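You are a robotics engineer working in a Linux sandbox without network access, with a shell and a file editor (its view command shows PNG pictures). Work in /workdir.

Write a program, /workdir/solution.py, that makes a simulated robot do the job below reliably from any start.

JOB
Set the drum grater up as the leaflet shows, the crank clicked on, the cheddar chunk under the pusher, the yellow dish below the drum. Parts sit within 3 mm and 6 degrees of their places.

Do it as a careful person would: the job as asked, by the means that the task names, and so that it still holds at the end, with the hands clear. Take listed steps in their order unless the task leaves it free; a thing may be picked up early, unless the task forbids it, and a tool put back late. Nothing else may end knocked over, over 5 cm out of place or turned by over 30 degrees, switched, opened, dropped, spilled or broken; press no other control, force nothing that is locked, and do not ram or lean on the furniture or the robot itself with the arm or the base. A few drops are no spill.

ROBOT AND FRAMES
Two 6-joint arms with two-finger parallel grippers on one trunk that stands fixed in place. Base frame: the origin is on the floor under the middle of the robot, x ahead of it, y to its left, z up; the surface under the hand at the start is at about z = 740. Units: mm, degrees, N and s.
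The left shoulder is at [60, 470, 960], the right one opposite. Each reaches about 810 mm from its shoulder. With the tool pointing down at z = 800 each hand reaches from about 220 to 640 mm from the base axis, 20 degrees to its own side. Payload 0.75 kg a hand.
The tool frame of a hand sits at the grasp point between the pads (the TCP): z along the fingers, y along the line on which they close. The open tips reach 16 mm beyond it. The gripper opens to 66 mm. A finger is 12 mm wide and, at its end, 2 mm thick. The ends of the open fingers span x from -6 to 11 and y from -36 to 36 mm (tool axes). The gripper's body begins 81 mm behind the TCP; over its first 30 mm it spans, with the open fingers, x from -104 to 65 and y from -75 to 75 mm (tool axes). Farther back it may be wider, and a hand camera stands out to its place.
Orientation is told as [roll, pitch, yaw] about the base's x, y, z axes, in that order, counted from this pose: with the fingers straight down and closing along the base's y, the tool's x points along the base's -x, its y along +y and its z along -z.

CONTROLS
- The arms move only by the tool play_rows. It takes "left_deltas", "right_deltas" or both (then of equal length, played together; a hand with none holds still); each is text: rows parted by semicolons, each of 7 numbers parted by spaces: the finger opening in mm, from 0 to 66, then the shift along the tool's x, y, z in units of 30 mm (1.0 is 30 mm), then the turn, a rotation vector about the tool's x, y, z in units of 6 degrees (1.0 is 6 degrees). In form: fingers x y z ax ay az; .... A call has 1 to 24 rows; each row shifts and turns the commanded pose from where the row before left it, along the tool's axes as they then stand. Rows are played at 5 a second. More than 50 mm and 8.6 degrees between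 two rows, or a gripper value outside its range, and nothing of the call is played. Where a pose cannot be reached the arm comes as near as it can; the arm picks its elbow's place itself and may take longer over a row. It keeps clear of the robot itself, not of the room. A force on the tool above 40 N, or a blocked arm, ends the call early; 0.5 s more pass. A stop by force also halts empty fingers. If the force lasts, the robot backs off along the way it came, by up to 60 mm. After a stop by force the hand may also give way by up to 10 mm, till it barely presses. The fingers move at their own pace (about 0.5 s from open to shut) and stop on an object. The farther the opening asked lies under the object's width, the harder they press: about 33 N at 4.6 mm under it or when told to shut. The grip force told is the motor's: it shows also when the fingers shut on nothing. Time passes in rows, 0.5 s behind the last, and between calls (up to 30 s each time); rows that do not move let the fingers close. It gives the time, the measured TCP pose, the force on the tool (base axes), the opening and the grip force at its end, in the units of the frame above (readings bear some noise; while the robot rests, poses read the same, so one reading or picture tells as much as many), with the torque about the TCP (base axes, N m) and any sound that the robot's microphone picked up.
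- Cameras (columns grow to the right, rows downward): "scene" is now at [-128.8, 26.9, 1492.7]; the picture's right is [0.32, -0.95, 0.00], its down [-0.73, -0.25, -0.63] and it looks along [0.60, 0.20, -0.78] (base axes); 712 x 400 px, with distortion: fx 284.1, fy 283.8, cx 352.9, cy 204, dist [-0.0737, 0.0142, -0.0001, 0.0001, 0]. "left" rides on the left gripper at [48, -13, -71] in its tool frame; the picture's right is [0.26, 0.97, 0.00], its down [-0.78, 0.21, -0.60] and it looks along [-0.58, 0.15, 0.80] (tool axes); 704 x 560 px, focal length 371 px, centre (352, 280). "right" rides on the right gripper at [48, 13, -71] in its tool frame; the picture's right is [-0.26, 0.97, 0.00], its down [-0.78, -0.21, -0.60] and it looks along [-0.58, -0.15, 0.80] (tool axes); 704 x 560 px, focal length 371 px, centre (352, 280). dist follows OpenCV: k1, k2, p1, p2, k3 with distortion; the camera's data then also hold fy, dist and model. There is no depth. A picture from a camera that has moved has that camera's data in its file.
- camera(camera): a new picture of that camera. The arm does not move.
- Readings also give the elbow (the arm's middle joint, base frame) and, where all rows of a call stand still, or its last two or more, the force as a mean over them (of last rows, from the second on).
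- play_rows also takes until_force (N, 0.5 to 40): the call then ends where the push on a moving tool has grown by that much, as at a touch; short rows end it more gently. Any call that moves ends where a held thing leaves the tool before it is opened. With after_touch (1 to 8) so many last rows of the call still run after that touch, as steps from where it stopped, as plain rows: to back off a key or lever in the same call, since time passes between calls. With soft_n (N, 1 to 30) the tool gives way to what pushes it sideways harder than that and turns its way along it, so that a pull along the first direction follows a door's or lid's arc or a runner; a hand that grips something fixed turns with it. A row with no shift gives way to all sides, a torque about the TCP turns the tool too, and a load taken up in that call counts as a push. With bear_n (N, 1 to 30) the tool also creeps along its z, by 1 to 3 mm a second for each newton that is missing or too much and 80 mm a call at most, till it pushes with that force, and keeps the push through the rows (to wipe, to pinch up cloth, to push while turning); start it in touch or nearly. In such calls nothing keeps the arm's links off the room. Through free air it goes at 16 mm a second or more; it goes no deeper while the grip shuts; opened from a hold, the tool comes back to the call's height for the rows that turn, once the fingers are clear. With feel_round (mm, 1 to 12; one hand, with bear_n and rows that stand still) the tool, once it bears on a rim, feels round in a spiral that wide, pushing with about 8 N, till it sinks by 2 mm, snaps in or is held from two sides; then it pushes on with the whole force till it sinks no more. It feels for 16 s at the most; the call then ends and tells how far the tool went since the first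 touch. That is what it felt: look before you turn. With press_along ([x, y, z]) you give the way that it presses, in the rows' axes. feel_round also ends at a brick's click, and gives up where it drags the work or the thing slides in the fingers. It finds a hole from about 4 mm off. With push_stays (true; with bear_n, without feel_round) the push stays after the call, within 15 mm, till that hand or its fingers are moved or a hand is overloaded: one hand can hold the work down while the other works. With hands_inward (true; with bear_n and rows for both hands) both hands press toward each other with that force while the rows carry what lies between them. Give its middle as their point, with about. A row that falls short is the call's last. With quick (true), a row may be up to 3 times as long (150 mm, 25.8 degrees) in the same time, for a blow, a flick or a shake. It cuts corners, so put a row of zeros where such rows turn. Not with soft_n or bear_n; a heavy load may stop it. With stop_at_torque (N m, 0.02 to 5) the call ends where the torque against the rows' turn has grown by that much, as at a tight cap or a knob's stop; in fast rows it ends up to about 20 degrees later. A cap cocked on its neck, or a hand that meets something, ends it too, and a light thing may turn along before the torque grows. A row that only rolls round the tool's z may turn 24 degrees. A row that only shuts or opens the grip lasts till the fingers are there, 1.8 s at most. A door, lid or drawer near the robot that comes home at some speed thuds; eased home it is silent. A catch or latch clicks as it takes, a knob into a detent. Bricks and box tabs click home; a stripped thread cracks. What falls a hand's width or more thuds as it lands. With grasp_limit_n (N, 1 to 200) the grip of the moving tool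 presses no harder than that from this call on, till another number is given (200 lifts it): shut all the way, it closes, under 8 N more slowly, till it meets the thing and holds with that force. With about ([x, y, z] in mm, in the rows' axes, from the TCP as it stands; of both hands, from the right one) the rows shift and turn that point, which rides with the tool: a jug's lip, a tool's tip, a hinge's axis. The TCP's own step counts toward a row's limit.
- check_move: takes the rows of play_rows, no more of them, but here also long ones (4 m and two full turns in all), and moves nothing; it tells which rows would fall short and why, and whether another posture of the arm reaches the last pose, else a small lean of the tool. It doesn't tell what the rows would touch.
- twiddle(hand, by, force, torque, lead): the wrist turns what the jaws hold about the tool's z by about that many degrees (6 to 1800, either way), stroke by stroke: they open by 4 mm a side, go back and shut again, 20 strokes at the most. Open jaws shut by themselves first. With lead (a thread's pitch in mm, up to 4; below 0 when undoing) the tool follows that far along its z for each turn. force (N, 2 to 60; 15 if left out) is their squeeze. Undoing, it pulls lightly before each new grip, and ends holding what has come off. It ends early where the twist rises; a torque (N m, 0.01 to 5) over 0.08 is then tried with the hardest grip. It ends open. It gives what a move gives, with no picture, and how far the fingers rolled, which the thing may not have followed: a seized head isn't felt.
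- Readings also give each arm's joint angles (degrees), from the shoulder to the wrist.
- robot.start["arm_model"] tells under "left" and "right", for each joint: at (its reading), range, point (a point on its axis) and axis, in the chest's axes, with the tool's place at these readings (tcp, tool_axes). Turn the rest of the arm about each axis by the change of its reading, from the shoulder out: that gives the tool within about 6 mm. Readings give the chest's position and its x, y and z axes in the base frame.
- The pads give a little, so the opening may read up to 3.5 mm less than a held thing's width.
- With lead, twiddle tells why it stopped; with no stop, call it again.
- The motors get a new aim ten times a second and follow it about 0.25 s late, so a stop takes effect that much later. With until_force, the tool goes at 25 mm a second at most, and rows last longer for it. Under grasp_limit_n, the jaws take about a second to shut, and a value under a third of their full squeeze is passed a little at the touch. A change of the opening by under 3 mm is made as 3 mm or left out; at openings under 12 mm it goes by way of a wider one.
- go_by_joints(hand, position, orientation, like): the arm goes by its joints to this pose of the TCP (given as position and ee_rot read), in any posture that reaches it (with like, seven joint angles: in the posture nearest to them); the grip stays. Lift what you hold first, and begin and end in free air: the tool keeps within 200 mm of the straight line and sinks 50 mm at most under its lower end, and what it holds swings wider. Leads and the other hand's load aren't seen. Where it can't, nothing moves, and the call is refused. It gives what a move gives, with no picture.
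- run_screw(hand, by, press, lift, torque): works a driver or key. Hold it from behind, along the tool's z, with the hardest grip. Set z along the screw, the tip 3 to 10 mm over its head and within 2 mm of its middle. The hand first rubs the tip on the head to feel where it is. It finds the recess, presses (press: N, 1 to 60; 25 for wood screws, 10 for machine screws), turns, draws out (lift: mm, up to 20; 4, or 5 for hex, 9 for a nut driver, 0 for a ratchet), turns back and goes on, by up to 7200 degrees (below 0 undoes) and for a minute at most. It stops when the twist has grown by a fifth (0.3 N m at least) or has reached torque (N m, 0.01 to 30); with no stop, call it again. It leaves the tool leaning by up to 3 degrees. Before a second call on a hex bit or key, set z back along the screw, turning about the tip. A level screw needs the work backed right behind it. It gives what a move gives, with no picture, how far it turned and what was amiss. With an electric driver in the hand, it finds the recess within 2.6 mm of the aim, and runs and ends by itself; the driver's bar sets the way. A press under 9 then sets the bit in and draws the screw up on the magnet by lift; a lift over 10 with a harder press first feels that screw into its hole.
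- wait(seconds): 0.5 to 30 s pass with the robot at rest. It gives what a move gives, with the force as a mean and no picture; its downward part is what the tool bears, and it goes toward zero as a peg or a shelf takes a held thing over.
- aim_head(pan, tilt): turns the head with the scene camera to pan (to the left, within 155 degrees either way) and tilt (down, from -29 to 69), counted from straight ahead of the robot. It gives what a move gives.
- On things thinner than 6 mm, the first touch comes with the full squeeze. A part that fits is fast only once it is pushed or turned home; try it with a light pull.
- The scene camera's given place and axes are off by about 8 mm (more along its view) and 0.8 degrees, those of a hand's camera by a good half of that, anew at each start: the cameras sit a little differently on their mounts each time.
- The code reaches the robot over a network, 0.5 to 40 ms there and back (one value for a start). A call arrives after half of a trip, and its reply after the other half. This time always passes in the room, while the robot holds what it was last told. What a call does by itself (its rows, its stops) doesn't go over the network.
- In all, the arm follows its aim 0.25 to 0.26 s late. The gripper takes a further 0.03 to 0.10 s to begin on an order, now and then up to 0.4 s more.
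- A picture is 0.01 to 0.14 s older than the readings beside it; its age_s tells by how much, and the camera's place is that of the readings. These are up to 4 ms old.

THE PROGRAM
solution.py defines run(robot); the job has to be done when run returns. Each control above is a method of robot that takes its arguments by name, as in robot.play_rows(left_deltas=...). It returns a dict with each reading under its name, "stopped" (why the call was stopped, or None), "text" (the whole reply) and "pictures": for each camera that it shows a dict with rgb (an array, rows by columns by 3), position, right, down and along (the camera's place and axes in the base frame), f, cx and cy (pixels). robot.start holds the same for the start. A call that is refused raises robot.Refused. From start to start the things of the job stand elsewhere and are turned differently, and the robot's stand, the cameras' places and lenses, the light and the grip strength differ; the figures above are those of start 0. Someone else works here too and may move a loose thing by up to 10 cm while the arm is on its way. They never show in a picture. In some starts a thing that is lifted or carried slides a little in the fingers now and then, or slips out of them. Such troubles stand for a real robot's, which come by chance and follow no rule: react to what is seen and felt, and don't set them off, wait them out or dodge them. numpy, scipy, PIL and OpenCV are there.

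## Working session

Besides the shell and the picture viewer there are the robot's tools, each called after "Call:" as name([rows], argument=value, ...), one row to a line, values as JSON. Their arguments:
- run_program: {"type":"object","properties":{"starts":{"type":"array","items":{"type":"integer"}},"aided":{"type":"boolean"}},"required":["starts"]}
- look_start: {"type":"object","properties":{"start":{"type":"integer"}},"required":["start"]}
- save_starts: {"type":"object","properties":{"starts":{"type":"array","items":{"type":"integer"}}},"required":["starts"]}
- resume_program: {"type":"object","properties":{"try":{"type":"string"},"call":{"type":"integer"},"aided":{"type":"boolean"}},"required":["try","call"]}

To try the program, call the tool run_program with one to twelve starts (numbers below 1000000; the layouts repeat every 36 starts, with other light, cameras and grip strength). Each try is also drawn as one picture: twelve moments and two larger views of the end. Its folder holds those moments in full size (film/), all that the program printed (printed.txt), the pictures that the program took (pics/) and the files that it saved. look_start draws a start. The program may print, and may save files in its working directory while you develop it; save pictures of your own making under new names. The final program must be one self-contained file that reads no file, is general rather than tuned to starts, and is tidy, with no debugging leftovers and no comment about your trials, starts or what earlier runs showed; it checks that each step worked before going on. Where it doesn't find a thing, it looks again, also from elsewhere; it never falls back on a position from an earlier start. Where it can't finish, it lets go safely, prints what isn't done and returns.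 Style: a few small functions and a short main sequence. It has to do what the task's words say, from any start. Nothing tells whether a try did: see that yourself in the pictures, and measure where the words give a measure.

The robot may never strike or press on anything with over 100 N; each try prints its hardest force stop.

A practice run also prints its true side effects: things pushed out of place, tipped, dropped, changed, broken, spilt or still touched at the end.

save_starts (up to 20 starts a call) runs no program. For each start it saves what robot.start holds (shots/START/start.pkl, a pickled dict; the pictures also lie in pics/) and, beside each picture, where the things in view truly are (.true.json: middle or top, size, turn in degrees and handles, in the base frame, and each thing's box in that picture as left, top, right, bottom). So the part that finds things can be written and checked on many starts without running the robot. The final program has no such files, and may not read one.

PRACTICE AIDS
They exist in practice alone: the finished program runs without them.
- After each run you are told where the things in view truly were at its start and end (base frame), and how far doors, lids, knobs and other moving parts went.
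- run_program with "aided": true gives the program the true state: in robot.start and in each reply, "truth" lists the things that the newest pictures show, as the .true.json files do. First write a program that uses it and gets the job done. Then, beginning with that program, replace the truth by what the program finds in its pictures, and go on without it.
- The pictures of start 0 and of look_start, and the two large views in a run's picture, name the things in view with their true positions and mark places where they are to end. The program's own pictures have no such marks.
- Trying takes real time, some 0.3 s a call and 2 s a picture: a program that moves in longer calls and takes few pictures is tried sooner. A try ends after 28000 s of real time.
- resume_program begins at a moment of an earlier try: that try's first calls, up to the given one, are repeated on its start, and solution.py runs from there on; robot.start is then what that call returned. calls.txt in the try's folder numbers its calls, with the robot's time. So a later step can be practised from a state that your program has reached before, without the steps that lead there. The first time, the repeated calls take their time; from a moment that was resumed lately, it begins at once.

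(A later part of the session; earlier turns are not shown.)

```bash
cd /workdir && wc -l src/*.py && cat src/a_geometry.py src/b_shapes.py src/c_parts.py
```

```text
   154 src/a_geometry.py
    97 src/b_shapes.py
   148 src/c_parts.py
    93 src/d_belief.py
   151 src/e_vision.py
   225 src/f_world.py
   235 src/g_finding.py
   272 src/h_plan.py
   109 src/i_rig.py
    43 src/j_survey.py
   240 src/k_skills.py
   124 src/l_site.py
   150 src/m_steps.py
    32 src/z_main.py
  2073 total
"""Assembles the drum grater in the leaflet's order.

The parts are found by fitting their shapes to the pictures. One Kalman filter holds their poses together with the errors
of the arms and cameras, so that every picture also calibrates the robot. Lengths are in mm, angles in degrees.
"""
from contextlib import suppress
from copy import deepcopy
from dataclasses import dataclass, field, replace
from functools import cache, cached_property

import cv2
import numpy as np
from numpy.linalg import inv, norm, solve
from scipy.ndimage import distance_transform_edt
from scipy.spatial import ConvexHull, cKDTree
from scipy.spatial.distance import cdist
from scipy.spatial.transform import Rotation

TABLE = 740.0
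OPEN = 66.0
SIDES = {"left": 1, "right": -1}
RANDOM = np.random.default_rng(0)


class Trouble(Exception):
    """A step did not go as planned."""


class Stuck(Trouble):
    """No plan was found for a step."""


# ---------------------------------------------------------------------------------------------------------------- poses

def se3(twist):
    """Pose from a shift and a rotation vector; like the helpers below, it also takes arrays of them."""
    twist = np.asarray(twist, float)
    flat = twist.reshape(-1, 6)
    poses = np.tile(np.eye(4), (len(flat), 1, 1))
    poses[:, :3, :3] = Rotation.from_rotvec(flat[:, 3:], degrees=True).as_matrix()
    poses[:, :3, 3] = flat[:, :3]
    return poses.reshape(twist.shape[:-1] + (4, 4))


def log6(pose):
    turns = Rotation.from_matrix(pose[..., :3, :3].reshape(-1, 3, 3)).as_rotvec(degrees=True)
    return np.concatenate([pose[..., :3, 3], turns.reshape(pose.shape[:-2] + (3,))], -1)


def shift(x=0, y=0, z=0):
    return se3(np.stack(np.broadcast_arrays(x, y, z, 0, 0, 0), -1))


def turn(x=0, y=0, z=0):
    return se3(np.stack(np.broadcast_arrays(0, 0, 0, x, y, z), -1))


def axes(x, y, z, origin=(0, 0, 0)):
    """Pose with the given axes."""
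    pose = shift(*origin)
    pose[:3, :3] = Rotation.from_matrix(np.column_stack([x, y, z])).as_matrix()
    return pose


def placed(pose, points):
    return points @ np.swapaxes(pose[..., :3, :3], -1, -2) + pose[..., None, :3, 3]


def unit(vectors):
    return vectors / (norm(vectors, axis=-1, keepdims=True) + 1e-12)


def grid(xs, ys, zs):
    return np.stack(np.meshgrid(xs, ys, zs, indexing="ij"), -1).reshape(-1, 3).astype(float)


def adjoint(pose):
    """Carries a small twist out of the pose's frame."""
    rotation = pose[:3, :3]
    return np.block([[rotation, np.cross(np.eye(3), np.radians(pose[:3, 3])) @ rotation], [np.zeros((3, 3)), rotation]])


def between(start, end, shares):
    """Poses at these shares of the straight way from start to end."""
    return start @ se3(np.multiply.outer(shares, log6(inv(start) @ end)))


def apart(a, b):
    """Distance and angle between poses."""
    twist = log6(inv(a) @ b)
    return norm(twist[..., :3], axis=-1), norm(twist[..., 3:], axis=-1)


# ----------------------------------------------------------------------------------------------------------- kinematics

SHOULDERS = {side: shift(60, 470 * sign, 960) for side, sign in SIDES.items()}
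LINKS = np.array([shift(), shift(), shift(60, 0, 300) @ turn(y=-90), shift(300), shift(), shift()])
JOINT_AXES = np.eye(6)[[5, 4, 4, 3, 4, 3]]
FLANGE = shift(200) @ turn(y=90)
JOINT_LIMITS = np.array([[-120, -80, 18, -160, 10, -171], [120, 74, 170, 160, 122, 171]])
MOUNTS = {side: axes([0.2558 * s, 0.9667, 0], [-0.7757, 0.2051 * s, -0.5968], [-0.5769, 0.1529 * s, 0.8024],
                     [48, -12.7 * s, -71]) for side, s in SIDES.items()}


def joint_steps(q):
    """Pose of each link in the one before it."""
    return LINKS @ se3(np.asarray(q)[..., None] * JOINT_AXES)


def link_poses(q):
    """Poses of the six links in the shoulder's frame."""
    poses = joint_steps(q)
    for joint in range(1, 6):
        poses[..., joint, :, :] = poses[..., joint - 1, :, :] @ poses[..., joint, :, :]
    return poses


def forward(q):
    return link_poses(q)[..., 5, :, :] @ FLANGE


def inverse(tool):
    """Joint angles for a tool pose in the shoulder's frame; out of reach, the elbow comes out past its limit."""
    hand = tool @ inv(FLANGE)
    x, y, z = np.moveaxis(hand[..., :3, 3], -1, 0)
    upper, fore = np.hypot(60, 300), 300
    span = np.clip(norm(hand[..., :3, 3], axis=-1), 30, upper + fore - 1e-3)
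    waist, rise = np.degrees(np.arctan2(y, x)), np.degrees(np.arctan2(z, np.hypot(x, y)))
    lift = np.degrees(np.arccos((upper ** 2 + span ** 2 - fore ** 2) / (2 * upper * span)))
    pitch = np.degrees(np.arccos((fore ** 2 + span ** 2 - upper ** 2) / (2 * fore * span))) - rise
    shoulder = np.degrees(np.arctan2(300, 60)) - rise - lift
    w = turn(y=-pitch) @ turn(z=-waist) @ hand
    wrist = np.degrees([np.arctan2(w[..., 1, 0], -w[..., 2, 0]), np.arccos(np.clip(w[..., 0, 0], -1, 1)),
                        np.arctan2(w[..., 0, 1], w[..., 0, 2])])
    return np.stack([waist, shoulder, pitch + 90 - shoulder, *wrist], -1)


def joint_room(q):
    """Degrees left to the nearest joint limit."""
    return np.minimum(q - JOINT_LIMITS[0], JOINT_LIMITS[1] - q).min(-1)


def torques(q, force, point):
    """Torque about each joint from a force at a point that is given in the tool's frame."""
    links = link_poses(q)
    joint_axes = np.einsum("jab,jb->ja", links[:, :3, :3], JOINT_AXES[:, 3:])
    return np.cross(joint_axes, placed(links[5] @ FLANGE, np.array([point])) - links[:, :3, 3]) @ force


def borne(q):
    """What the joints have to be told to bear the hand's weight at these angles."""
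    return q + torques(q, [0, 0, 1], [-10, 0, -130]) * [0, 0.0028, 0.0019, 0.0083, 0.0034, 0.012]


# --------------------------------------------------------------------------------------------------------------- shapes

def skin(rings):
    """Triangles that join each ring of corners to the next."""
    a, b = rings, np.roll(rings, -1, 1)
    return np.concatenate([np.stack([a[:-1], b[:-1], b[1:]], 2), np.stack([a[:-1], b[1:], a[1:]], 2)]).reshape(-1, 3, 3)


def loft(sections, pose=np.eye(4), steps=4):
    """Solid whose sections are rounded boxes: half length, half width, corner radius, height."""
    angle = np.concatenate([np.linspace(quarter, quarter + 1, steps) for quarter in range(4)]) * np.pi / 2
    sx, sy = np.repeat([1, -1, -1, 1], steps), np.repeat([1, 1, -1, -1], steps)
    rings = [np.c_[sx * (x - r) + r * np.cos(angle), sy * (y - r) + r * np.sin(angle), 0 * angle + z]
             for x, y, r, z in sections]
    return skin(placed(pose, np.array(rings)))


def lathe(profile, pose=np.eye(4), steps=9):
    return loft([(r, r, r, z) for r, z in profile], pose, steps)


def block(x, y, r, bottom, top, pose=np.eye(4), steps=4):
    return loft([(0, 0, 0, bottom), (x, y, r, bottom), (x, y, r, top), (0, 0, 0, top)], pose, steps)


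class Shape:
    """Coloured solids, with the edges between their faces and points spread over their surface."""

    def __init__(self, *solids):
        faces = np.concatenate([triangles for _, triangles in solids])
        owner = np.repeat(np.arange(len(solids)), [len(triangles) for _, triangles in solids])
        normals = np.cross(faces[:, 1] - faces[:, 0], faces[:, 2] - faces[:, 0])
        keep = norm(normals, axis=1) > 1e-4
        self.faces, self.normals, self.owner = faces[keep], unit(normals[keep]), owner[keep]
        self.colours = np.array([colour for colour, _ in solids])[self.owner]
        self.corners = np.unique(self.faces.reshape(-1, 3).round(3), axis=0)
        self.centre = (self.corners.min(0) + self.corners.max(0)) / 2
        self.radius = norm(self.corners - self.centre, axis=1).max()

    @cached_property
    def edges(self):
        """Both ends of each edge, the two faces that meet there, and whether they make a crease."""
        sides = {(owner, *face[k], *face[k - 2]): index
                 for index, (owner, face) in enumerate(zip(self.owner, self.faces.round(3).tolist())) for k in range(3)}
        pairs = [(key[1:], (index, sides.get((key[0], *key[4:], *key[1:4]), index))) for key, index in sides.items()]
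        ends, faces = np.array([p[0] for p in pairs]).reshape(-1, 2, 3), np.array([p[1] for p in pairs])
        flatness = (self.normals[faces[:, 0]] * self.normals[faces[:, 1]]).sum(1)
        keep = (faces[:, 0] < faces[:, 1]) & (flatness < 0.9999)
        return ends[keep], faces[keep], flatness[keep] < 0.8

    @cached_property
    def surface(self):
        """Points about 3 mm apart, and the face that each lies on."""
        points, owners = [], []
        for index, face in enumerate(self.faces):
            shares = np.linspace(0, 1, int(norm(face - face[[1, 2, 0]], axis=1).max() / 2.5) + 2)
            u, v = (grid[np.add.outer(shares, shares) <= 1.001] for grid in np.meshgrid(shares, shares))
            points.append(np.c_[u, v, 1 - u - v] @ face)
            owners.append(np.full(len(u), index))
        points, owners = np.concatenate(points), np.concatenate(owners)
        order = RANDOM.permutation(len(points))
        keep = RANDOM.permutation(order[np.unique(np.floor(points[order] / 3), axis=0, return_index=True)[1]])
        return points[keep], owners[keep]


def fingers(gap, margin=0.0):
    """The two fingers in the tool's frame."""
    sections = np.array([(-25, 22, 6.4, 36, -68), (-25, 21.8, 6.4, 30, -50), (-14.4, 15.5, 3.45, 17.6, -20),
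                         (-1.7, 8.25, 0, 1.73, 16.2)]) + margin * np.array([-1, 1, -1, 1, 1])
    rings = np.array([[[x1, y0, z], [x1, y1, z], [x0, y1, z], [x0, y0, z]] for x0, x1, y0, y1, z in sections])
    finger = skin(np.concatenate([rings[:1, [0] * 4], rings, rings[-1:, [0] * 4]])) + [0, gap / 2, 0]
    return Shape(("black", finger), ("black", (finger * [1, -1, 1])[:, ::-1]))


FINGER_BALLS = np.array([(x, y, z, r) for xs, y, z, r in [
    ((0.5, 6), 1, 14.5, 1.8), ((-1, 7), 2.6, 8, 2.8), ((-3, 7), 5.2, 0, 4.2), ((-5, 7.5), 7.8, -10, 5.8),
    ((-7.5, 8.5), 11, -22, 7.8), ((-10, 9), 15, -37, 10.3), ((-13, 11), 19, -55, 13), ((-10, 10), 20, -73, 13)] for x in xs])
PALM_BALLS = np.array([(0, y, -98, 25) for y in (-56, -28, 0, 28, 56)] + [(0, 0, z, 36) for z in (-130, -165, -200)]
                      + [(-78, 0, -122, 35), (-45, 0, -130, 27), (48, -12, -88, 21), (48, 12, -88, 21)], float)
BALL_RADII = np.r_[FINGER_BALLS[:, 3], FINGER_BALLS[:, 3], PALM_BALLS[:, 3], [33] * 6, [45] * 5]


def hand_balls(gap):
    """Centres of balls that fill the hand, in the tool's frame."""
    finger = FINGER_BALLS[:, :3] + np.multiply.outer(gap, [0, 0.5, 0])[..., None, :]
    palm = np.broadcast_to(PALM_BALLS[:, :3], finger.shape[:-2] + (len(PALM_BALLS), 3))
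    return np.concatenate([finger, finger * [1, -1, 1], palm], -2)


def arm_balls(q, gap):
    """Centres of balls that fill the hand and the arm, in the shoulder's frame."""
    links = link_poses(q)
    return np.concatenate([placed(links[..., 5, :, :] @ FLANGE, hand_balls(gap)),
                           placed(links[..., 2, :, :], np.outer(np.arange(6), [50, 0, 0])),
                           placed(links[..., 1, :, :], np.outer(np.arange(1, 6), [0, 0, 58]))], -2)


# ---------------------------------------------------------------------------------------------------------------- parts

SHAPES = {
    "base": Shape(
        ("teal", block(100, 52, 29.8, 0, 15.8, steps=7)),
        ("teal", lathe([(40, 15.8), (40, 19), (36.6, 19), (36.6, 15.8)], shift(-50))),
        ("teal", loft([(22.1, 20.2, 3.6, 15.8), (22.1, 20.2, 3.6, 40), (15.2, 13.2, 0, 40), (15.2, 13.2, 0, 15.8)],
                      shift(40)))),
    "housing": Shape(
        ("teal", lathe([(28.4, -40), (32.9, -40), (32.9, 40), (8.4, 40), (8.4, 36), (28.4, 36), (28.4, -40)],
                       shift(z=55) @ turn(y=90))),
        ("teal", loft([(24.8, 20.8, 2.7, 77), (24.8, 20.8, 2.7, 101), (20.9, 16.8, 0, 101), (20.9, 16.8, 0, 77)])),
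        ("teal", loft([(0, 0, 0, 21), (15.3, 13.3, 0, 21), (15.3, 13.3, 0, 0), (20.8, 19, 2.6, 0), (20.8, 19, 2.6, 31)]))),
    "dish": Shape(("yellow", lathe([(0, 0), (34.1, 0), (43.1, 43), (41.7, 43), (32.3, 4.7), (0, 4.7)]))),
    "drum": Shape(
        ("white", lathe([(25, 14.8), (25, 0), (27.8, 0), (27.8, 14.8), (25, 14.8)])),
        ("steel", lathe([(25, 84.2), (25, 14.8), (27.8, 14.8), (27.8, 84.2)])),
        ("white", lathe([(0, 84.2), (27.9, 84.2), (27.9, 88.8), (26.2, 90.4), (0, 90.4)])),
        ("white", lathe([(7.4, 90.4), (7.4, 95.9), (0, 95.9)], steps=5)),
        ("white", loft([(4.7, 4.7, 0, 95.9), (4.7, 4.7, 0, 109), (3.8, 3.8, 0, 110), (0, 0, 0, 110)]))),
    "crank": Shape(
        ("white", loft([(0, 0, 0, 15), (5.4, 5.4, 0, 15), (5.4, 5.4, 0, 0), (12.1, 12.1, 8, 0), (12.1, 12.1, 8, 18.9),
                        (0, 0, 0, 18.9)], steps=5)),
        ("white", block(36.75, 9.1, 8.5, 0, 9, shift(41.75), steps=5)),
        ("teal", lathe([(8.35, 9), (11.4, 40.3), (8.1, 46), (0, 46)], shift(68.2), steps=6))),
    "cheddar": Shape(("orange", block(18.4, 14.2, 0, 0, 42))),
    "pusher": Shape(("white", block(20.2, 16.05, 0, 0, 56.2)), ("white", block(26, 22, 7.35, 56.2, 66))),
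    "column": Shape(("white", loft([(0, 0, 0, 0), (14, 12, 0, 0), (15, 13, 0, 1), (15, 13, 0, 74), (14, 12, 0, 75),
                                    (0, 0, 0, 75)]))),
    "chute": Shape(("clear", loft([(25.55, 21.7, 0, 0), (28.5, 24.5, 3, 0), (28.5, 24.5, 3, 11.8), (24.4, 20.4, 2.7, 11.8),
                                   (24.4, 20.4, 2.7, 60), (21.2, 17.2, 0, 60), (21.2, 17.2, 0, 12.1),
                                   (25.55, 21.7, 0, 12.1), (25.55, 21.7, 0, 0)]))),
    "leaflet": Shape(("white", block(210, 0.6, 0, 0, 305, shift(z=0.3) @ turn(x=-30))),
                     ("white", block(210, 95, 0, 0, 1, shift(y=98)))),
}


@dataclass
class Pinch:
    """A place to grip: the pads' frame, the width, how far the tips reach beyond, and whether it will do for seating."""
    frame: np.ndarray
    width: float
    tip: float
    cost: float = 0.0
    seats: bool = True


def box_pinches(x, y, heights, tip, cost=0.0, seats=True):
    """Pinches across both widths of a box."""
    return [Pinch(shift(z=z) @ turn(z=angle), width, tip, cost, seats) for z in heights for angle, width in ((90, x), (0, y))]


def round_pinches(frame, width, tip, cost=0.0, seats=True):
    return [Pinch(frame @ turn(z=angle), width, tip, cost, seats) for angle in range(0, 180, 15)]


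PINCHES = {
    "base": box_pinches(44.3, 40.3, [31], 9),
    "column": box_pinches(30, 26, [18, 37.5, 57], 12) + box_pinches(30, 26, [8, 67], 5, 2, False),
    "housing": box_pinches(49.7, 41.6, [96], 7)[:1] + box_pinches(49.7, 41.6, [93], 9)[1:] + box_pinches(41.7, 38, [10], 8, 1),
    "drum": round_pinches(shift(z=4), 55.6, 6, 1) + [pinch for z in (30, 50, 68)
                                                      for pinch in round_pinches(shift(z=z), 55.6, 9, seats=False)],
    "crank": [Pinch(shift(z=15) @ turn(z=90), 24.2, 6), Pinch(shift(z=12), 24.2, 8),
              *(Pinch(shift(x, y, width / 2) @ turn(x=90), width, 6, cost, False)
                for x, y, width, cost in [(34, 0, 9, 0), (34, -3, 9, 1), (34, 3, 9, 1), (0, -5, 18.9, 1), (0, 5, 18.9, 1)]),
              *round_pinches(shift(68.2, 0, 34), 22, 7, 0.5, False)],
    "cheddar": box_pinches(38, 30, [9, 21, 33], 9),
    "chute": box_pinches(48.9, 40.9, [30, 46], 12),
    "pusher": box_pinches(52, 44, [61], 7) + box_pinches(40.4, 32.1, [22, 42], 10, 0.3),
    "dish": [Pinch(turn(z=angle) @ shift(0, 39.9, 33) @ turn(x=-12.8), 2, 9) for angle in range(0, 360, 20)],
}


def box_turns(height=None):
    """The turns that leave a box as it was; given its height, also those that swap its ends."""
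    turns = turn(z=[0, 180])
    return turns if height is None else np.r_[turns, turns @ shift(z=height) @ turn(x=180)]


SYMMETRIES = {"base": turn(z=[0]), "housing": turn(z=[0]), "crank": turn(z=[0]), "column": box_turns(75),
              "cheddar": box_turns(42), "chute": box_turns(), "pusher": box_turns(), "drum": turn(z=[0, 90, 180, 270]),
              "dish": turn(z=np.arange(0, 360, 20)), "leaflet": turn(z=[0])}
LOOKALIKES = {"housing": turn(z=[0, 180]), "drum": turn(z=np.arange(-42, 48, 6))}


@dataclass
class Seat:
    """Where a part belongs in its host, how far it is guided on its way there, and how much play it then has."""
    host: str
    pose: np.ndarray
    depth: float
    play: tuple
    out: tuple = (0, 0, 1)
    aside: tuple = (0, 0, 0)
    spins: tuple = (0,)

    @property
    def entry(self):
        """The offset from the seat at which the free way ends."""
        return np.multiply(self.out, self.depth + 25) + self.aside


SEATS = {
    "column": Seat("base", shift(40, 0, 16), 24, (0.15, 0.15, 0.2, 0.4, 0.4, 0.4)),
    "housing": Seat("column", shift(z=55), 20, (0.2, 0.2, 0.3, 0.6, 0.6, 0.6)),
    "drum": Seat("housing", shift(-54.4, 0, 55) @ turn(y=90), 76, (0.4, 0.4, 0.8, 0.4, 0.4, 3), out=(-1, 0, 0),
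                 spins=tuple(range(0, 90, 15))),
    "crank": Seat("drum", shift(z=96), 14, (0.3, 0.3, 0.5, 1, 1, 3), spins=(0, 90, 180, 270)),
    "cheddar": Seat("housing", shift(z=83), 18, (1, 1, 0.5, 2, 3, 2)),
    "chute": Seat("housing", shift(z=89), 36, (0.4, 0.4, 0.3, 0.4, 0.4, 1)),
    "pusher": Seat("chute", shift(z=36), 24, (0.6, 0.6, 1, 1.2, 1.2, 1.2)),
    "dish": Seat("base", shift(-50, 0, 15.8), 3.5, (1.3, 1.3, 0.3, 0.4, 0.4, 3), aside=(-25, 0, 0)),
}


def seat_poses(name, seat):
    """All poses in which a part sits right in its host."""
    return (seat.pose @ turn(z=seat.spins)[:, None] @ SYMMETRIES[name]).reshape(-1, 4, 4)


def stack_on(base):
    """The poses of all parts of the finished grater."""
    poses = {"base": base}
    for name, seat in SEATS.items():
        poses[name] = poses[seat.host] @ seat.pose
    return poses


@cache
def rests_of(name):
    """Poses, centred over the origin, in which a part lies still on a level top; the one on its foot comes first."""
    shape, found = SHAPES[name], []
    corners = shape.corners - shape.surface[0].mean(0)
    for down in np.unique(ConvexHull(corners).equations[:, :3].round(4), axis=0):
        pose = np.eye(4)
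        pose[:3, :3] = Rotation.align_vectors([0, 0, -1], down)[0].as_matrix()
        feet = placed(pose, corners)
        height = -feet[:, 2].min()
        margin = -ConvexHull(feet[feet[:, 2] < 0.3 - height, :2], qhull_options="QJ").equations[:, 2].max()
        centre = placed(pose, shape.centre[None])[0]
        found.append((margin / height + 100 * (down[2] < -0.999), down, shift(-centre[0], -centre[1], -placed(pose, shape.corners)[:, 2].min()) @ pose))
    rests = []
    for steadiness, down, pose in sorted(found, key=lambda entry: -entry[0]):
        if steadiness > 0.09 and all((SYMMETRIES[name][:, :3, :3] @ down @ rest[2, :3]).min() > -0.7 for rest in rests):
            rests.append(pose)
    return np.array(rests)
```

```bash
cd /workdir && cat src/d_belief.py src/i_rig.py
```

```text
# --------------------------------------------------------------------------------------------------------------- belief

@dataclass
class Frame:
    parent: str
    slot: slice
    rest: np.ndarray
    error: np.ndarray = field(default_factory=lambda: np.eye(4))


class Belief:
    """A tree of frames that hang from the room, with one covariance over the errors of all of them."""

    def __init__(self):
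        self.frames, self.cov = {}, np.zeros((0, 0))

    def put(self, name, parent, pose, sigma):
        """Sets a frame afresh, independent of all others."""
        if name in self.frames:
            slot = self.frames[name].slot
        else:
            slot = slice(len(self.cov), len(self.cov) + 6)
            self.cov = np.pad(self.cov, (0, 6))
        self.frames[name] = Frame(parent, slot, pose)
        self.cov[slot], self.cov[:, slot] = 0, 0
        self.loosen(name, sigma)

    def loosen(self, name, sigma, axes_of=None):
        """Adds uncertainty to a frame, along its own axes or those of the pose axes_of."""
        slot = self.frames[name].slot
        carry = np.eye(6) if axes_of is None else adjoint(inv(self.pose(name)) @ axes_of)
        self.cov[slot, slot] += carry @ np.diag(np.square(sigma)) @ carry.T

    def fade(self, name, keep, sigma):
        """Forgets part of a frame's error."""
        frame = self.frames[name]
        frame.error = se3(keep * log6(frame.error))
        self.cov[frame.slot] *= keep
        self.cov[:, frame.slot] *= keep
        self.loosen(name, np.multiply(sigma, np.sqrt(1 - keep ** 2)))

    def move(self, name, step):
        """Moves a frame by a step along its own axes."""
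        frame, carry = self.frames[name], adjoint(inv(step))
        frame.rest, frame.error = frame.rest @ frame.error @ step, np.eye(4)
        self.cov[frame.slot] = carry @ self.cov[frame.slot]
        self.cov[:, frame.slot] = self.cov[:, frame.slot] @ carry.T

    def chain(self, name):
        """A frame's pose in the room, and how its twist depends on the errors."""
        pose, jacobian = np.eye(4), np.zeros((6, len(self.cov)))
        while name != "room":
            frame = self.frames[name]
            jacobian[:, frame.slot] = adjoint(inv(pose))
            pose, name = frame.rest @ frame.error @ pose, frame.parent
        return pose, jacobian

    def pose(self, name, seen_from="room"):
        if seen_from != "room":
            return inv(self.pose(seen_from)) @ self.pose(name)
        frame = self.frames.get(name)
        return np.eye(4) if name == "room" else self.pose(frame.parent) @ frame.rest @ frame.error

    def relative(self, name, seen_from):
        """Pose of one frame in another, with its jacobian and covariance."""
        (pose, jacobian), (origin, origin_jacobian) = self.chain(name), self.chain(seen_from)
        jacobian = jacobian - adjoint(inv(pose) @ origin) @ origin_jacobian
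        return inv(origin) @ pose, jacobian, jacobian @ self.cov @ jacobian.T

    def attach(self, name, parent):
        """Hangs a frame from another parent, leaving it where it is."""
        pose, jacobian, _ = self.relative(name, parent)
        slot = self.frames[name].slot
        self.cov[slot] = jacobian @ self.cov
        self.cov[:, slot] = self.cov @ jacobian.T
        self.frames[name] = Frame(parent, slot, pose)

    def fuse(self, jacobian, before, twist, after):
        """Takes in that a relative pose, with covariance before, has been found to be off by twist, with covariance after."""
        gain = solve(before, jacobian @ self.cov).T
        self.cov -= gain @ (before - after) @ gain.T
        self.cov = (self.cov + self.cov.T) / 2
        for frame, step in zip(self.frames.values(), se3((gain @ twist).reshape(-1, 6))):
            frame.error = frame.error @ step

    def hold_to(self, name, seen_from, pose, sigma, axes_of=None):
        """Takes in that a frame lies at this pose in another, to within sigma along its own axes or those of axes_of."""
        now, jacobian, cov = self.relative(name, seen_from)
        carry = np.eye(6) if axes_of is None else adjoint(inv(self.pose(name)) @ axes_of)
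        before = cov + carry @ np.diag(np.square(sigma)) @ carry.T
        self.fuse(jacobian, before, log6(inv(now) @ pose), 0 * before)


# ------------------------------------------------------------------------------------------------------------------ rig

FRICTION = np.array([0.3, 0.15, 0.42, 0.05, 0.08, 0.22])
LOAD_FRICTION = np.array([0, 0.48, 0, 0, 0, 0])
COMPLIANCE = np.array([0.45, 0.22, 0.25, 1.1, 0.46, 1.5]) / 1000
PARK = {side: np.array([-15 * sign, -5, 95, 0, 85, 0]) for side, sign in SIDES.items()}


class Arm:
    """Writes postures as rows whose commands lead each joint by its load and its friction."""

    def __init__(self, q):
        self.opening = OPEN
        self.rest_at(q)

    def rest_at(self, q, slack=False):
        self.goal, self.lead, self.aim = q, np.zeros(6), forward(q if slack else borne(q))

    def row(self, q, relax=False, force=(0, 0, 0), point=(0, 0, 0)):
        """The row that leads to a posture, in which a point of the tool is to press with some force."""
        self.lead = np.zeros(6) if relax else np.clip(self.lead + (q - self.goal) / 0.1, -1, 1)
        friction = FRICTION + LOAD_FRICTION * np.abs(borne(q) - q)
        aim = forward(borne(q) + friction * self.lead + COMPLIANCE * torques(q, force, point))
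        step = log6(inv(self.aim) @ aim) / [30, 30, 30, 6, 6, 6]
        self.goal, self.aim = q, aim
        return " ".join(f"{value:.5f}" for value in (self.opening, *step))


class Rig:
    """The robot's controls, kept in step with the world."""

    def __init__(self, robot):
        self.robot, self.world, self.grasps, self.clicked = robot, World(), {}, False
        self.read(robot.start)
        self.arms = {side: Arm(self.world.joints[side]) for side in SIDES}

    def read(self, reply):
        joints = {}
        for side in SIDES:
            roll, pitch, yaw = reply[f"{side}_ee_rot"]
            tool = shift(*reply[f"{side}_position"]) @ turn(z=yaw) @ turn(y=pitch) @ turn(x=roll) @ turn(y=180)
            joints[side] = inverse(inv(SHOULDERS[side]) @ tool)
        self.world.set_arms(joints, {side: reply[f"{side}_finger_gap"] for side in SIDES})
        self.reply = reply
        self.clicked |= "snap" in reply["text"] or "click" in reply["text"]

    def held(self, name):
        """The grasp by which a part is held, or None."""
        return self.grasps.get(self.world.frames[name].parent)

    def picture(self, camera, shot=None):
        shot = shot or self.robot.camera(camera=camera)["pictures"][camera]
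        if camera == "scene":
            self.world.frames["scene camera"].rest = axes(shot["right"], shot["down"], shot["along"], shot["position"])
        self.newest = Picture(f"{camera} camera", shot, self.world.joints, self.world.gaps)
        return self.newest

    def play(self, rows, **options):
        """Plays rows for one or both arms."""
        for first in range(0, len(next(iter(rows.values()))), 24):
            texts = {f"{side}_deltas": ";".join(lines[first:first + 24]) for side, lines in rows.items()}
            try:
                self.read(self.robot.play_rows(**texts, **options))
                fault = self.reply["stopped"] or ("out of reach" in self.reply["text"] and "a pose is out of reach")
            except self.robot.Refused as refusal:
                fault = refusal
            if fault:
                for side in rows:
                    self.arms[side].rest_at(self.world.joints[side], slack=bool(self.reply["stopped"]))
                raise Trouble(fault)

    def follow(self, side, path, free=True):
        """Goes along the postures and stops; in free air, what the arm then falls short is made up by the next move."""
        arm = self.arms[side]
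        self.play({side: [arm.row(q) for q in (*path, path[-1], path[-1])] + [arm.row(path[-1], relax=True)]})
        if free:
            arm.rest_at(self.world.joints[side])

    def travel(self, side, goal):
        gap = self.world.gaps[side] if self.world.held_by(side) else max(self.world.gaps[side], self.arms[side].opening)
        self.follow(side, spaced(route(self.world, side, goal, gap)))

    def line(self, side, tool, step):
        """Postures on the straight way from where an arm is told to be to a tool pose."""
        start = self.world.tool_at(side, self.arms[side].goal)
        distance, angle = apart(start, tool)
        count = int(max(distance, 3 * angle) / step) + 1
        path = self.world.joints_for(side, between(start, tool, np.arange(1, count + 1) / count))
        if joint_room(path).min() < min(-3, joint_room(self.arms[side].goal) - 1):
            raise Trouble(f"the {side} arm cannot reach")
        return path

    def slide(self, side, tool, step=10, free=True):
        self.follow(side, self.line(side, tool, step), free)

    def settle(self, side, tool, within=0.7, tries=5):
        """Slides to a tool pose and corrects till the readings are that near."""
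        for _ in range(tries):
            distance, angle = apart(self.world.pose(side), tool)
            if max(distance, angle) < within:
                return
            self.slide(side, tool)

    def grip(self, side, opening, **options):
        arm = self.arms[side]
        arm.opening = opening
        self.play({side: [arm.row(arm.goal) for _ in range(2)]}, **options)
```

```bash
cd /workdir && cat src/h_plan.py
```

```text
# ------------------------------------------------------------------------------------------------------------- planning

STANDOFF = 55
DECK_EDGE = np.array([182, 838])
BALL_ROOM = 1.2 * BALL_RADII + 1.5
STRAIN_ZONE = np.array([20, 20, 45, 90, 35, 30])


def other(side):
    return "right" if side == "left" else "left"


class Obstacles:
    """What an arm has to keep clear of: the things on the table, ghosts of parts where they will be, and the other arm.

    That arm counts where it is and at the tool poses in sweep.
    """
    CORNER, CELL, CELLS = np.array([160, -480, TABLE]), 8, np.array([84, 140, 48])

    def __init__(self, world, without=(), arm=None, sweep=(), ghosts=()):
        things = [*((name, world.pose(name)) for name in world.parts if name not in without), *ghosts]
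        clouds = [placed(pose, SHAPES[name].surface[0]) for name, pose in things]
        self.tree = cKDTree(np.concatenate(clouds + [world.fixtures]), balanced_tree=False)
        empty = np.ones(self.CELLS, bool)
        empty[self.cells(self.tree.data)] = False
        self.rough = self.CELL * distance_transform_edt(empty)
        self.arm = [] if arm is None else world.balls(arm, world.joints_for(arm, np.array([world.pose(arm), *sweep])))

    def cells(self, points):
        return tuple(np.moveaxis(np.clip(np.rint((points - self.CORNER) / self.CELL), 0, self.CELLS - 1).astype(int), -1, 0))

    def clearance(self, centres, radii):
        """Least free distance of each set of balls."""
        deck = norm(np.maximum(centres[..., ::2] - DECK_EDGE, 0), axis=-1)
        free = np.minimum(deck, centres[..., 2] - TABLE + 0.14 * radii)
        for balls in self.arm:
            free = np.minimum(free, (cdist(centres.reshape(-1, 3), balls) - BALL_ROOM - 10).min(1).reshape(free.shape))
        things = self.rough[self.cells(centres)]
        near = (things < np.minimum(radii + 16, 36)) & (np.minimum(free, things) - radii > -12).all(-1, keepdims=True)
        things[near] = self.tree.query(centres[near], eps=0.05)[0]
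        return (np.minimum(free, things) - radii).min(-1)


def strain(q):
    """Cost of a posture, which grows toward the joint limits."""
    room = np.minimum(q - JOINT_LIMITS[0], JOINT_LIMITS[1] - q)
    return np.where(room.min(-1) < 6, np.inf, 3 * (np.maximum(1 - room / STRAIN_ZONE, 0) ** 2).sum(-1))


def spaced(corners, pace=1.0):
    """Postures along straight joint moves from corner to corner, a row apart, slower at both ends."""
    dense = np.concatenate([np.linspace(a, b, 12)[:-1] for a, b in zip(corners, corners[1:])] + [corners[-1:]])
    tools = forward(dense)
    travel, swing = apart(tools[:-1], tools[1:])
    rows = np.r_[0, np.cumsum(np.max([travel / 30, swing / 6, np.abs(np.diff(dense, axis=0)).max(1) / 7], 0) / pace + 1e-6)]
    speeds = np.ones(int(rows[-1]) + 2)
    speeds[[0, -1]] = 0.5
    marks = speeds.cumsum() / speeds.sum() * rows[-1]
    return np.column_stack([np.interp(marks, rows, joint) for joint in dense.T])


def route(world, side, goal, gap):
    """Corners of a free way through joint space for an arm and what it holds."""
    start, load = world.joints[side], world.held_by(side)
    obstacles = Obstacles(world, [load], other(side))
    cargo = np.zeros((0, 3)) if load is None else placed(world.pose(load, side), SHAPES[load].surface[0][:80])
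    radii = np.r_[BALL_ROOM, np.full(len(cargo), 5)]

    def free(q):
        return obstacles.clearance(np.concatenate([world.balls(side, q, gap), placed(world.tool_at(side, q), cargo)], -2), radii)

    def cost(corners):
        path = spaced(corners, 0.6)
        room, low = free(path), np.clip(TABLE + 150 - world.tool_at(side, path)[:, 2, 3], 0, 40) * (load is None)
        return np.inf if room.min() < least else len(room) + (np.maximum(25 - room, 0) ** 2 + low).sum() / 30

    def raised(q, height):
        return np.clip(world.joints_for(side, shift(z=height) @ world.tool_at(side, q)), *(JOINT_LIMITS + [[5], [-5]]))

    least = min(0, free(np.array([start, goal])).min() - 1)
    ways = [[start, goal]] + [[start, raised((start + goal) / 2, height), goal] for height in (50, 120)]
    ways += [[start, raised(start, up), raised(goal, down), goal] for up in (1, 60, 140) for down in (1, 60, 140)]
    for scatter in (10, 20, 35):
        costs = [cost(np.array(way)) for way in ways]
        if min(costs) < np.inf:
            return np.array(ways[np.argmin(costs)])
        ways = [[start, *(raised(q + RANDOM.normal(0, scatter, 6) * [1, 1, 1, 2, 1, 2], 60) for q in (start, goal)), goal]
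                for _ in range(60)]
    raise Stuck(f"no free way for the {side} arm")


def viewpoint(world, side, points, distance, unlike=(), sweep=()):
    """A posture from which a hand's camera sees most of the points, across the lines of sight given in unlike."""
    count, target, camera = 6000, points.mean(0), f"{side} camera"
    bearing, roll = RANDOM.uniform(0, 360, (2, count))
    slant, reach = RANDOM.uniform(100, 170, count), distance * 2.4 ** RANDOM.uniform(0, 1, count)
    eyes = shift(*target) @ turn(z=bearing) @ turn(y=slant) @ shift(z=-reach) @ turn(z=roll) @ turn(x=-19)
    q = world.joints_for(side, eyes @ world.pose(side, camera))
    costs = strain(q) / 3 + 2 * reach / distance + norm(q - world.joints[side], axis=1) / 150
    costs += sum(2.5 * (unit(target - eyes[:, :3, 3]) @ sight) ** 2 for sight in unlike)
    order = np.argsort(costs)[:min(1200, np.isfinite(costs).sum())]
    order = order[Obstacles(world, (), other(side), sweep).clearance(world.balls(side, q[order]), BALL_ROOM) > 12][:40]
    if not len(order):
        raise Trouble(f"no viewpoint for the {side} camera")
    shown = [world.unhidden(placed(inv(eyes[k]), points), camera, eye=eyes[k]).mean() for k in order]
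    return q[order[np.argmin(costs[order] - 3 * np.array(shown) / (max(shown) + 1e-6))]]


@dataclass
class Grasp:
    """Tool poses in a part's frame, each with the width between the pads, a cost and whether it will do for seating.

    A grasp with a skew stands at that angle to the part's faces, and the part turns to suit the shutting fingers.
    """
    pose: np.ndarray
    width: np.ndarray
    cost: np.ndarray
    seats: np.ndarray
    skew: np.ndarray

    def __getitem__(self, index):
        return Grasp(*(values[index] for values in vars(self).values()))

    @property
    def opening(self):
        return np.minimum(self.width + 16 + 0.6 * np.abs(self.skew), OPEN)


def joined(grasps):
    return Grasp(*map(np.concatenate, zip(*(vars(some).values() for some in grasps))))


def approaches(pinches):
    """All ways to come at the pinches."""
    angles, flips = (values.ravel() for values in np.meshgrid(np.arange(0, 360, 15), [0, 180]))
    return joined(Grasp(pinch.frame @ turn(y=angles) @ turn(z=flips) @ shift(-3, 0, pinch.tip - 16),
                        *(np.full(len(angles), value) for value in (pinch.width, pinch.cost, pinch.seats, 0)))
                  for pinch in pinches)


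def clear_of(name, grasps):
    """Those of the grasps that leave the open fingers clear of the part."""
    tree = cKDTree(SHAPES[name].surface[0])
    balls = placed(grasps.pose @ shift(z=-np.arange(0, 50, 6))[:, None], hand_balls(grasps.opening))
    return grasps[(tree.query(balls)[0] - 1.1 * BALL_RADII[:balls.shape[-2]]).min((0, 2)) > 1.5]


@cache
def grasps_of(name):
    return clear_of(name, approaches(PINCHES[name]))


def stretched_grasps(name, pose):
    """Grasps for an arm that has to stretch: less deep, or swung about the vertical."""
    grasps = approaches(PINCHES[name])
    tools = pose @ grasps.pose
    upright = np.flatnonzero((np.abs(tools[:, 2, 1]) < 0.2) & (tools[:, 2, 2] < -0.2))
    index, skews, short = grid(upright, [-28, -14, 0, 14, 28], [0, 4]).T
    some, tools = grasps[index.astype(int)], tools[index.astype(int)]
    pads = shift(*(tools @ PADS)[:, :3, 3].T)
    swung = inv(pose) @ pads @ turn(z=skews) @ inv(pads) @ tools @ shift(z=-short)
    return clear_of(name, Grasp(swung, some.width, some.cost + np.abs(skews) / 7 + short / 2, skews > np.inf, skews))


def grasp_costs(world, obstacles, grasps, poses, lift=UP):
    """Cost for each hand, pose of a part and grasp, where the hand can come at the part and carry it off by lift."""
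    tools = poses[:, None] @ grasps.pose
    costs = np.full((len(SIDES), *tools.shape[:2]), np.inf)
    level = np.nonzero(tools[..., 2, 2] < 0.1)
    tools = tools[level]
    stations = np.array([tools, tools @ shift(z=-STANDOFF), shift(*lift) @ tools, tools @ shift(z=-15)])
    for side, side_costs in zip(SIDES, costs):
        q = world.joints_for(side, stations)
        effort = strain(q).max(0) + np.where(np.abs(q - q[0]).max((0, 2)) > 40, np.inf, 0)
        fine = np.isfinite(effort)
        where, room = tuple(index[fine] for index in level), np.full(fine.sum(), 50.0)
        for posture in q[:, fine]:
            free = room > 0
            balls = world.balls(side, posture[free], grasps.opening[where[1][free]])[:, :-5]
            room[free] = np.minimum(room[free], obstacles.clearance(balls, BALL_ROOM[:-5]))
        side_costs[where] = np.where(room > 0, effort[fine] + np.maximum(1 - room / 12, 0) ** 2, np.inf)
    return costs + grasps.cost / 2


def first_grasps(world, name, obstacles, held):
    """A part's grasps and their costs for each hand where it is; if it is held, by that grasp alone."""
    grasps, pose = grasps_of(name), world.pose(name)
    if held is None:
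        costs = grasp_costs(world, obstacles, grasps, pose[None], world.way_out(name))[:, 0]
        if costs.min() > 3 and world.frames[name].parent == "room":
            grasps = joined([grasps, stretched_grasps(name, pose)])
            costs = grasp_costs(world, obstacles, grasps, pose[None], world.way_out(name))[:, 0]
        return grasps, costs
    side = world.frames[name].parent
    grasps = joined([replace(held, pose=world.pose(side, name))[None], grasps])
    costs = np.full((len(SIDES), len(grasps.cost)), np.inf)
    costs[list(SIDES).index(side), 0] = 0
    return grasps, costs


def stopovers(world, name, obstacles, count):
    """Poses on the table, spread out but near the middle, where a part can be put down, and a cost for each."""
    shape = SHAPES[name]
    room = np.minimum(obstacles.rough[obstacles.cells(TOP[:, None] + np.outer([15, 50], [0, 0, 1]))].min(1), world.margins + 15)
    costs = norm(TOP[:, :2] - [360, 0], axis=1) / 110 + (70 - np.minimum(room, 70)) / 18
    spots = spread_out(TOP, np.where(room < 0.6 * shape.radius + 15, np.inf, costs), count, 55)
    rests = (rests_of(name)[:, None] @ SYMMETRIES[name]).reshape(-1, 4, 4)
    rests = rests[np.sort(np.unique(rests[:, 2, :3].round(1) + 0, axis=0, return_index=True)[1])]
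    same = rests[:, 2, :3] @ world.pose(name)[2, :3] > 0.7
    poses = shift(*spots.T)[:, None, None] @ turn(z=np.arange(0, 360, 30) + RANDOM.uniform(0, 30))[:, None] @ rests
    points = placed(poses, shape.surface[0][:100])
    free = np.minimum(obstacles.rough[obstacles.cells(points)], world.margins[top_cells(points)] + 5).min(-1) > 18
    costs = np.where(same | (rests[:, 2, 2] > 0.99), 0, 3) + 0.07 * np.arange(len(spots))[:, None, None]
    return poses[free], np.broadcast_to(costs, free.shape)[free]


@dataclass
class Move:
    """One hand takes a part by a grasp and brings it to one of some poses."""
    side: str
    grasp: Grasp
    pose: np.ndarray
    index: int


def cheapest(costs, grasps, poses, name):
    """The move with the least of the costs, which are given for each hand, pose and grasp."""
    if np.isinf(costs.min(initial=np.inf)):
        raise Stuck(f"no way to take the {name} and bring it there")
    side, index, grasp = np.unravel_index(costs.argmin(), costs.shape)
    return Move(list(SIDES)[side], grasps[grasp], poses[index], index)


def plan_transfer(world, name, goals, entry, goal_costs, held=None):
    """The first move of the cheapest series that brings a part to one of the goals, which come first among the poses."""
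    around = Obstacles(world, [name])
    grasps, pick = first_grasps(world, name, around, held)
    direct = np.full((len(SIDES), len(goals), len(grasps.cost)), np.inf)
    direct[..., grasps.seats] = grasp_costs(world, around, grasps[grasps.seats], goals, entry) + goal_costs[..., None]
    if (pick + direct.min(1)).min() < direct.min() + 5:
        return cheapest(pick[:, None] + direct, grasps, goals, name)
    for spots, tries in ((10, 80), (24, 250)):
        luck = RANDOM.uniform(0, 3, len(grasps.cost))
        some = np.unique([np.argsort(cost + luck)[:tries] for cost in (pick.min(0), direct.min((0, 1)), grasps.cost)])
        stops, stop_costs = stopovers(world, name, around, spots)
        at_stops, ends = grasp_costs(world, around, grasps[some], stops), direct[..., some]
        for _ in range(3):
            onward = (at_stops + ends.min(1)[:, None]).min((0, 2)) + stop_costs + 3
            ends = np.concatenate([direct[..., some], at_stops + onward[:, None]], 1)
        costs = pick[:, None, some] + ends
        if costs.min() < np.inf or np.isinf(pick.min() + direct.min()):
            break
    return cheapest(costs, grasps[some], np.r_[goals, stops], name)


def plan_aside(world, name, ghosts, held=None):
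    """The move that puts a part down where it is clear of the ghosts, and can be taken again once they are real."""
    grasps, pick = first_grasps(world, name, Obstacles(world, [name]), held)
    some = np.argsort(pick.min(0) + RANDOM.uniform(0, 1, len(grasps.cost)))[:min(60, np.isfinite(pick).any(0).sum())]
    later = Obstacles(world, [name] * (held is not None), ghosts=ghosts)
    stops, costs = stopovers(world, name, later, 16)
    return cheapest(pick[:, None, some] + grasp_costs(world, later, grasps[some], stops) + costs[:, None], grasps[some], stops, name)


def plan_guide(world, name, grasps, ways, way_costs, arm=None):
    """The best hand, but for arm, and grasp to lead a part, without lifting it, through the poses of one of the ways."""
    obstacles = Obstacles(world, world.borne_by(name) + [world.held_by(arm)], arm)
    costs = grasp_costs(world, obstacles, grasps, ways.reshape(-1, 4, 4), np.zeros(3))
    costs[[side == arm for side in SIDES]] = np.inf
    return cheapest(costs.reshape(len(SIDES), *ways.shape[:2], -1).max(2) + way_costs[:, None], grasps, ways[:, -1], name)
```

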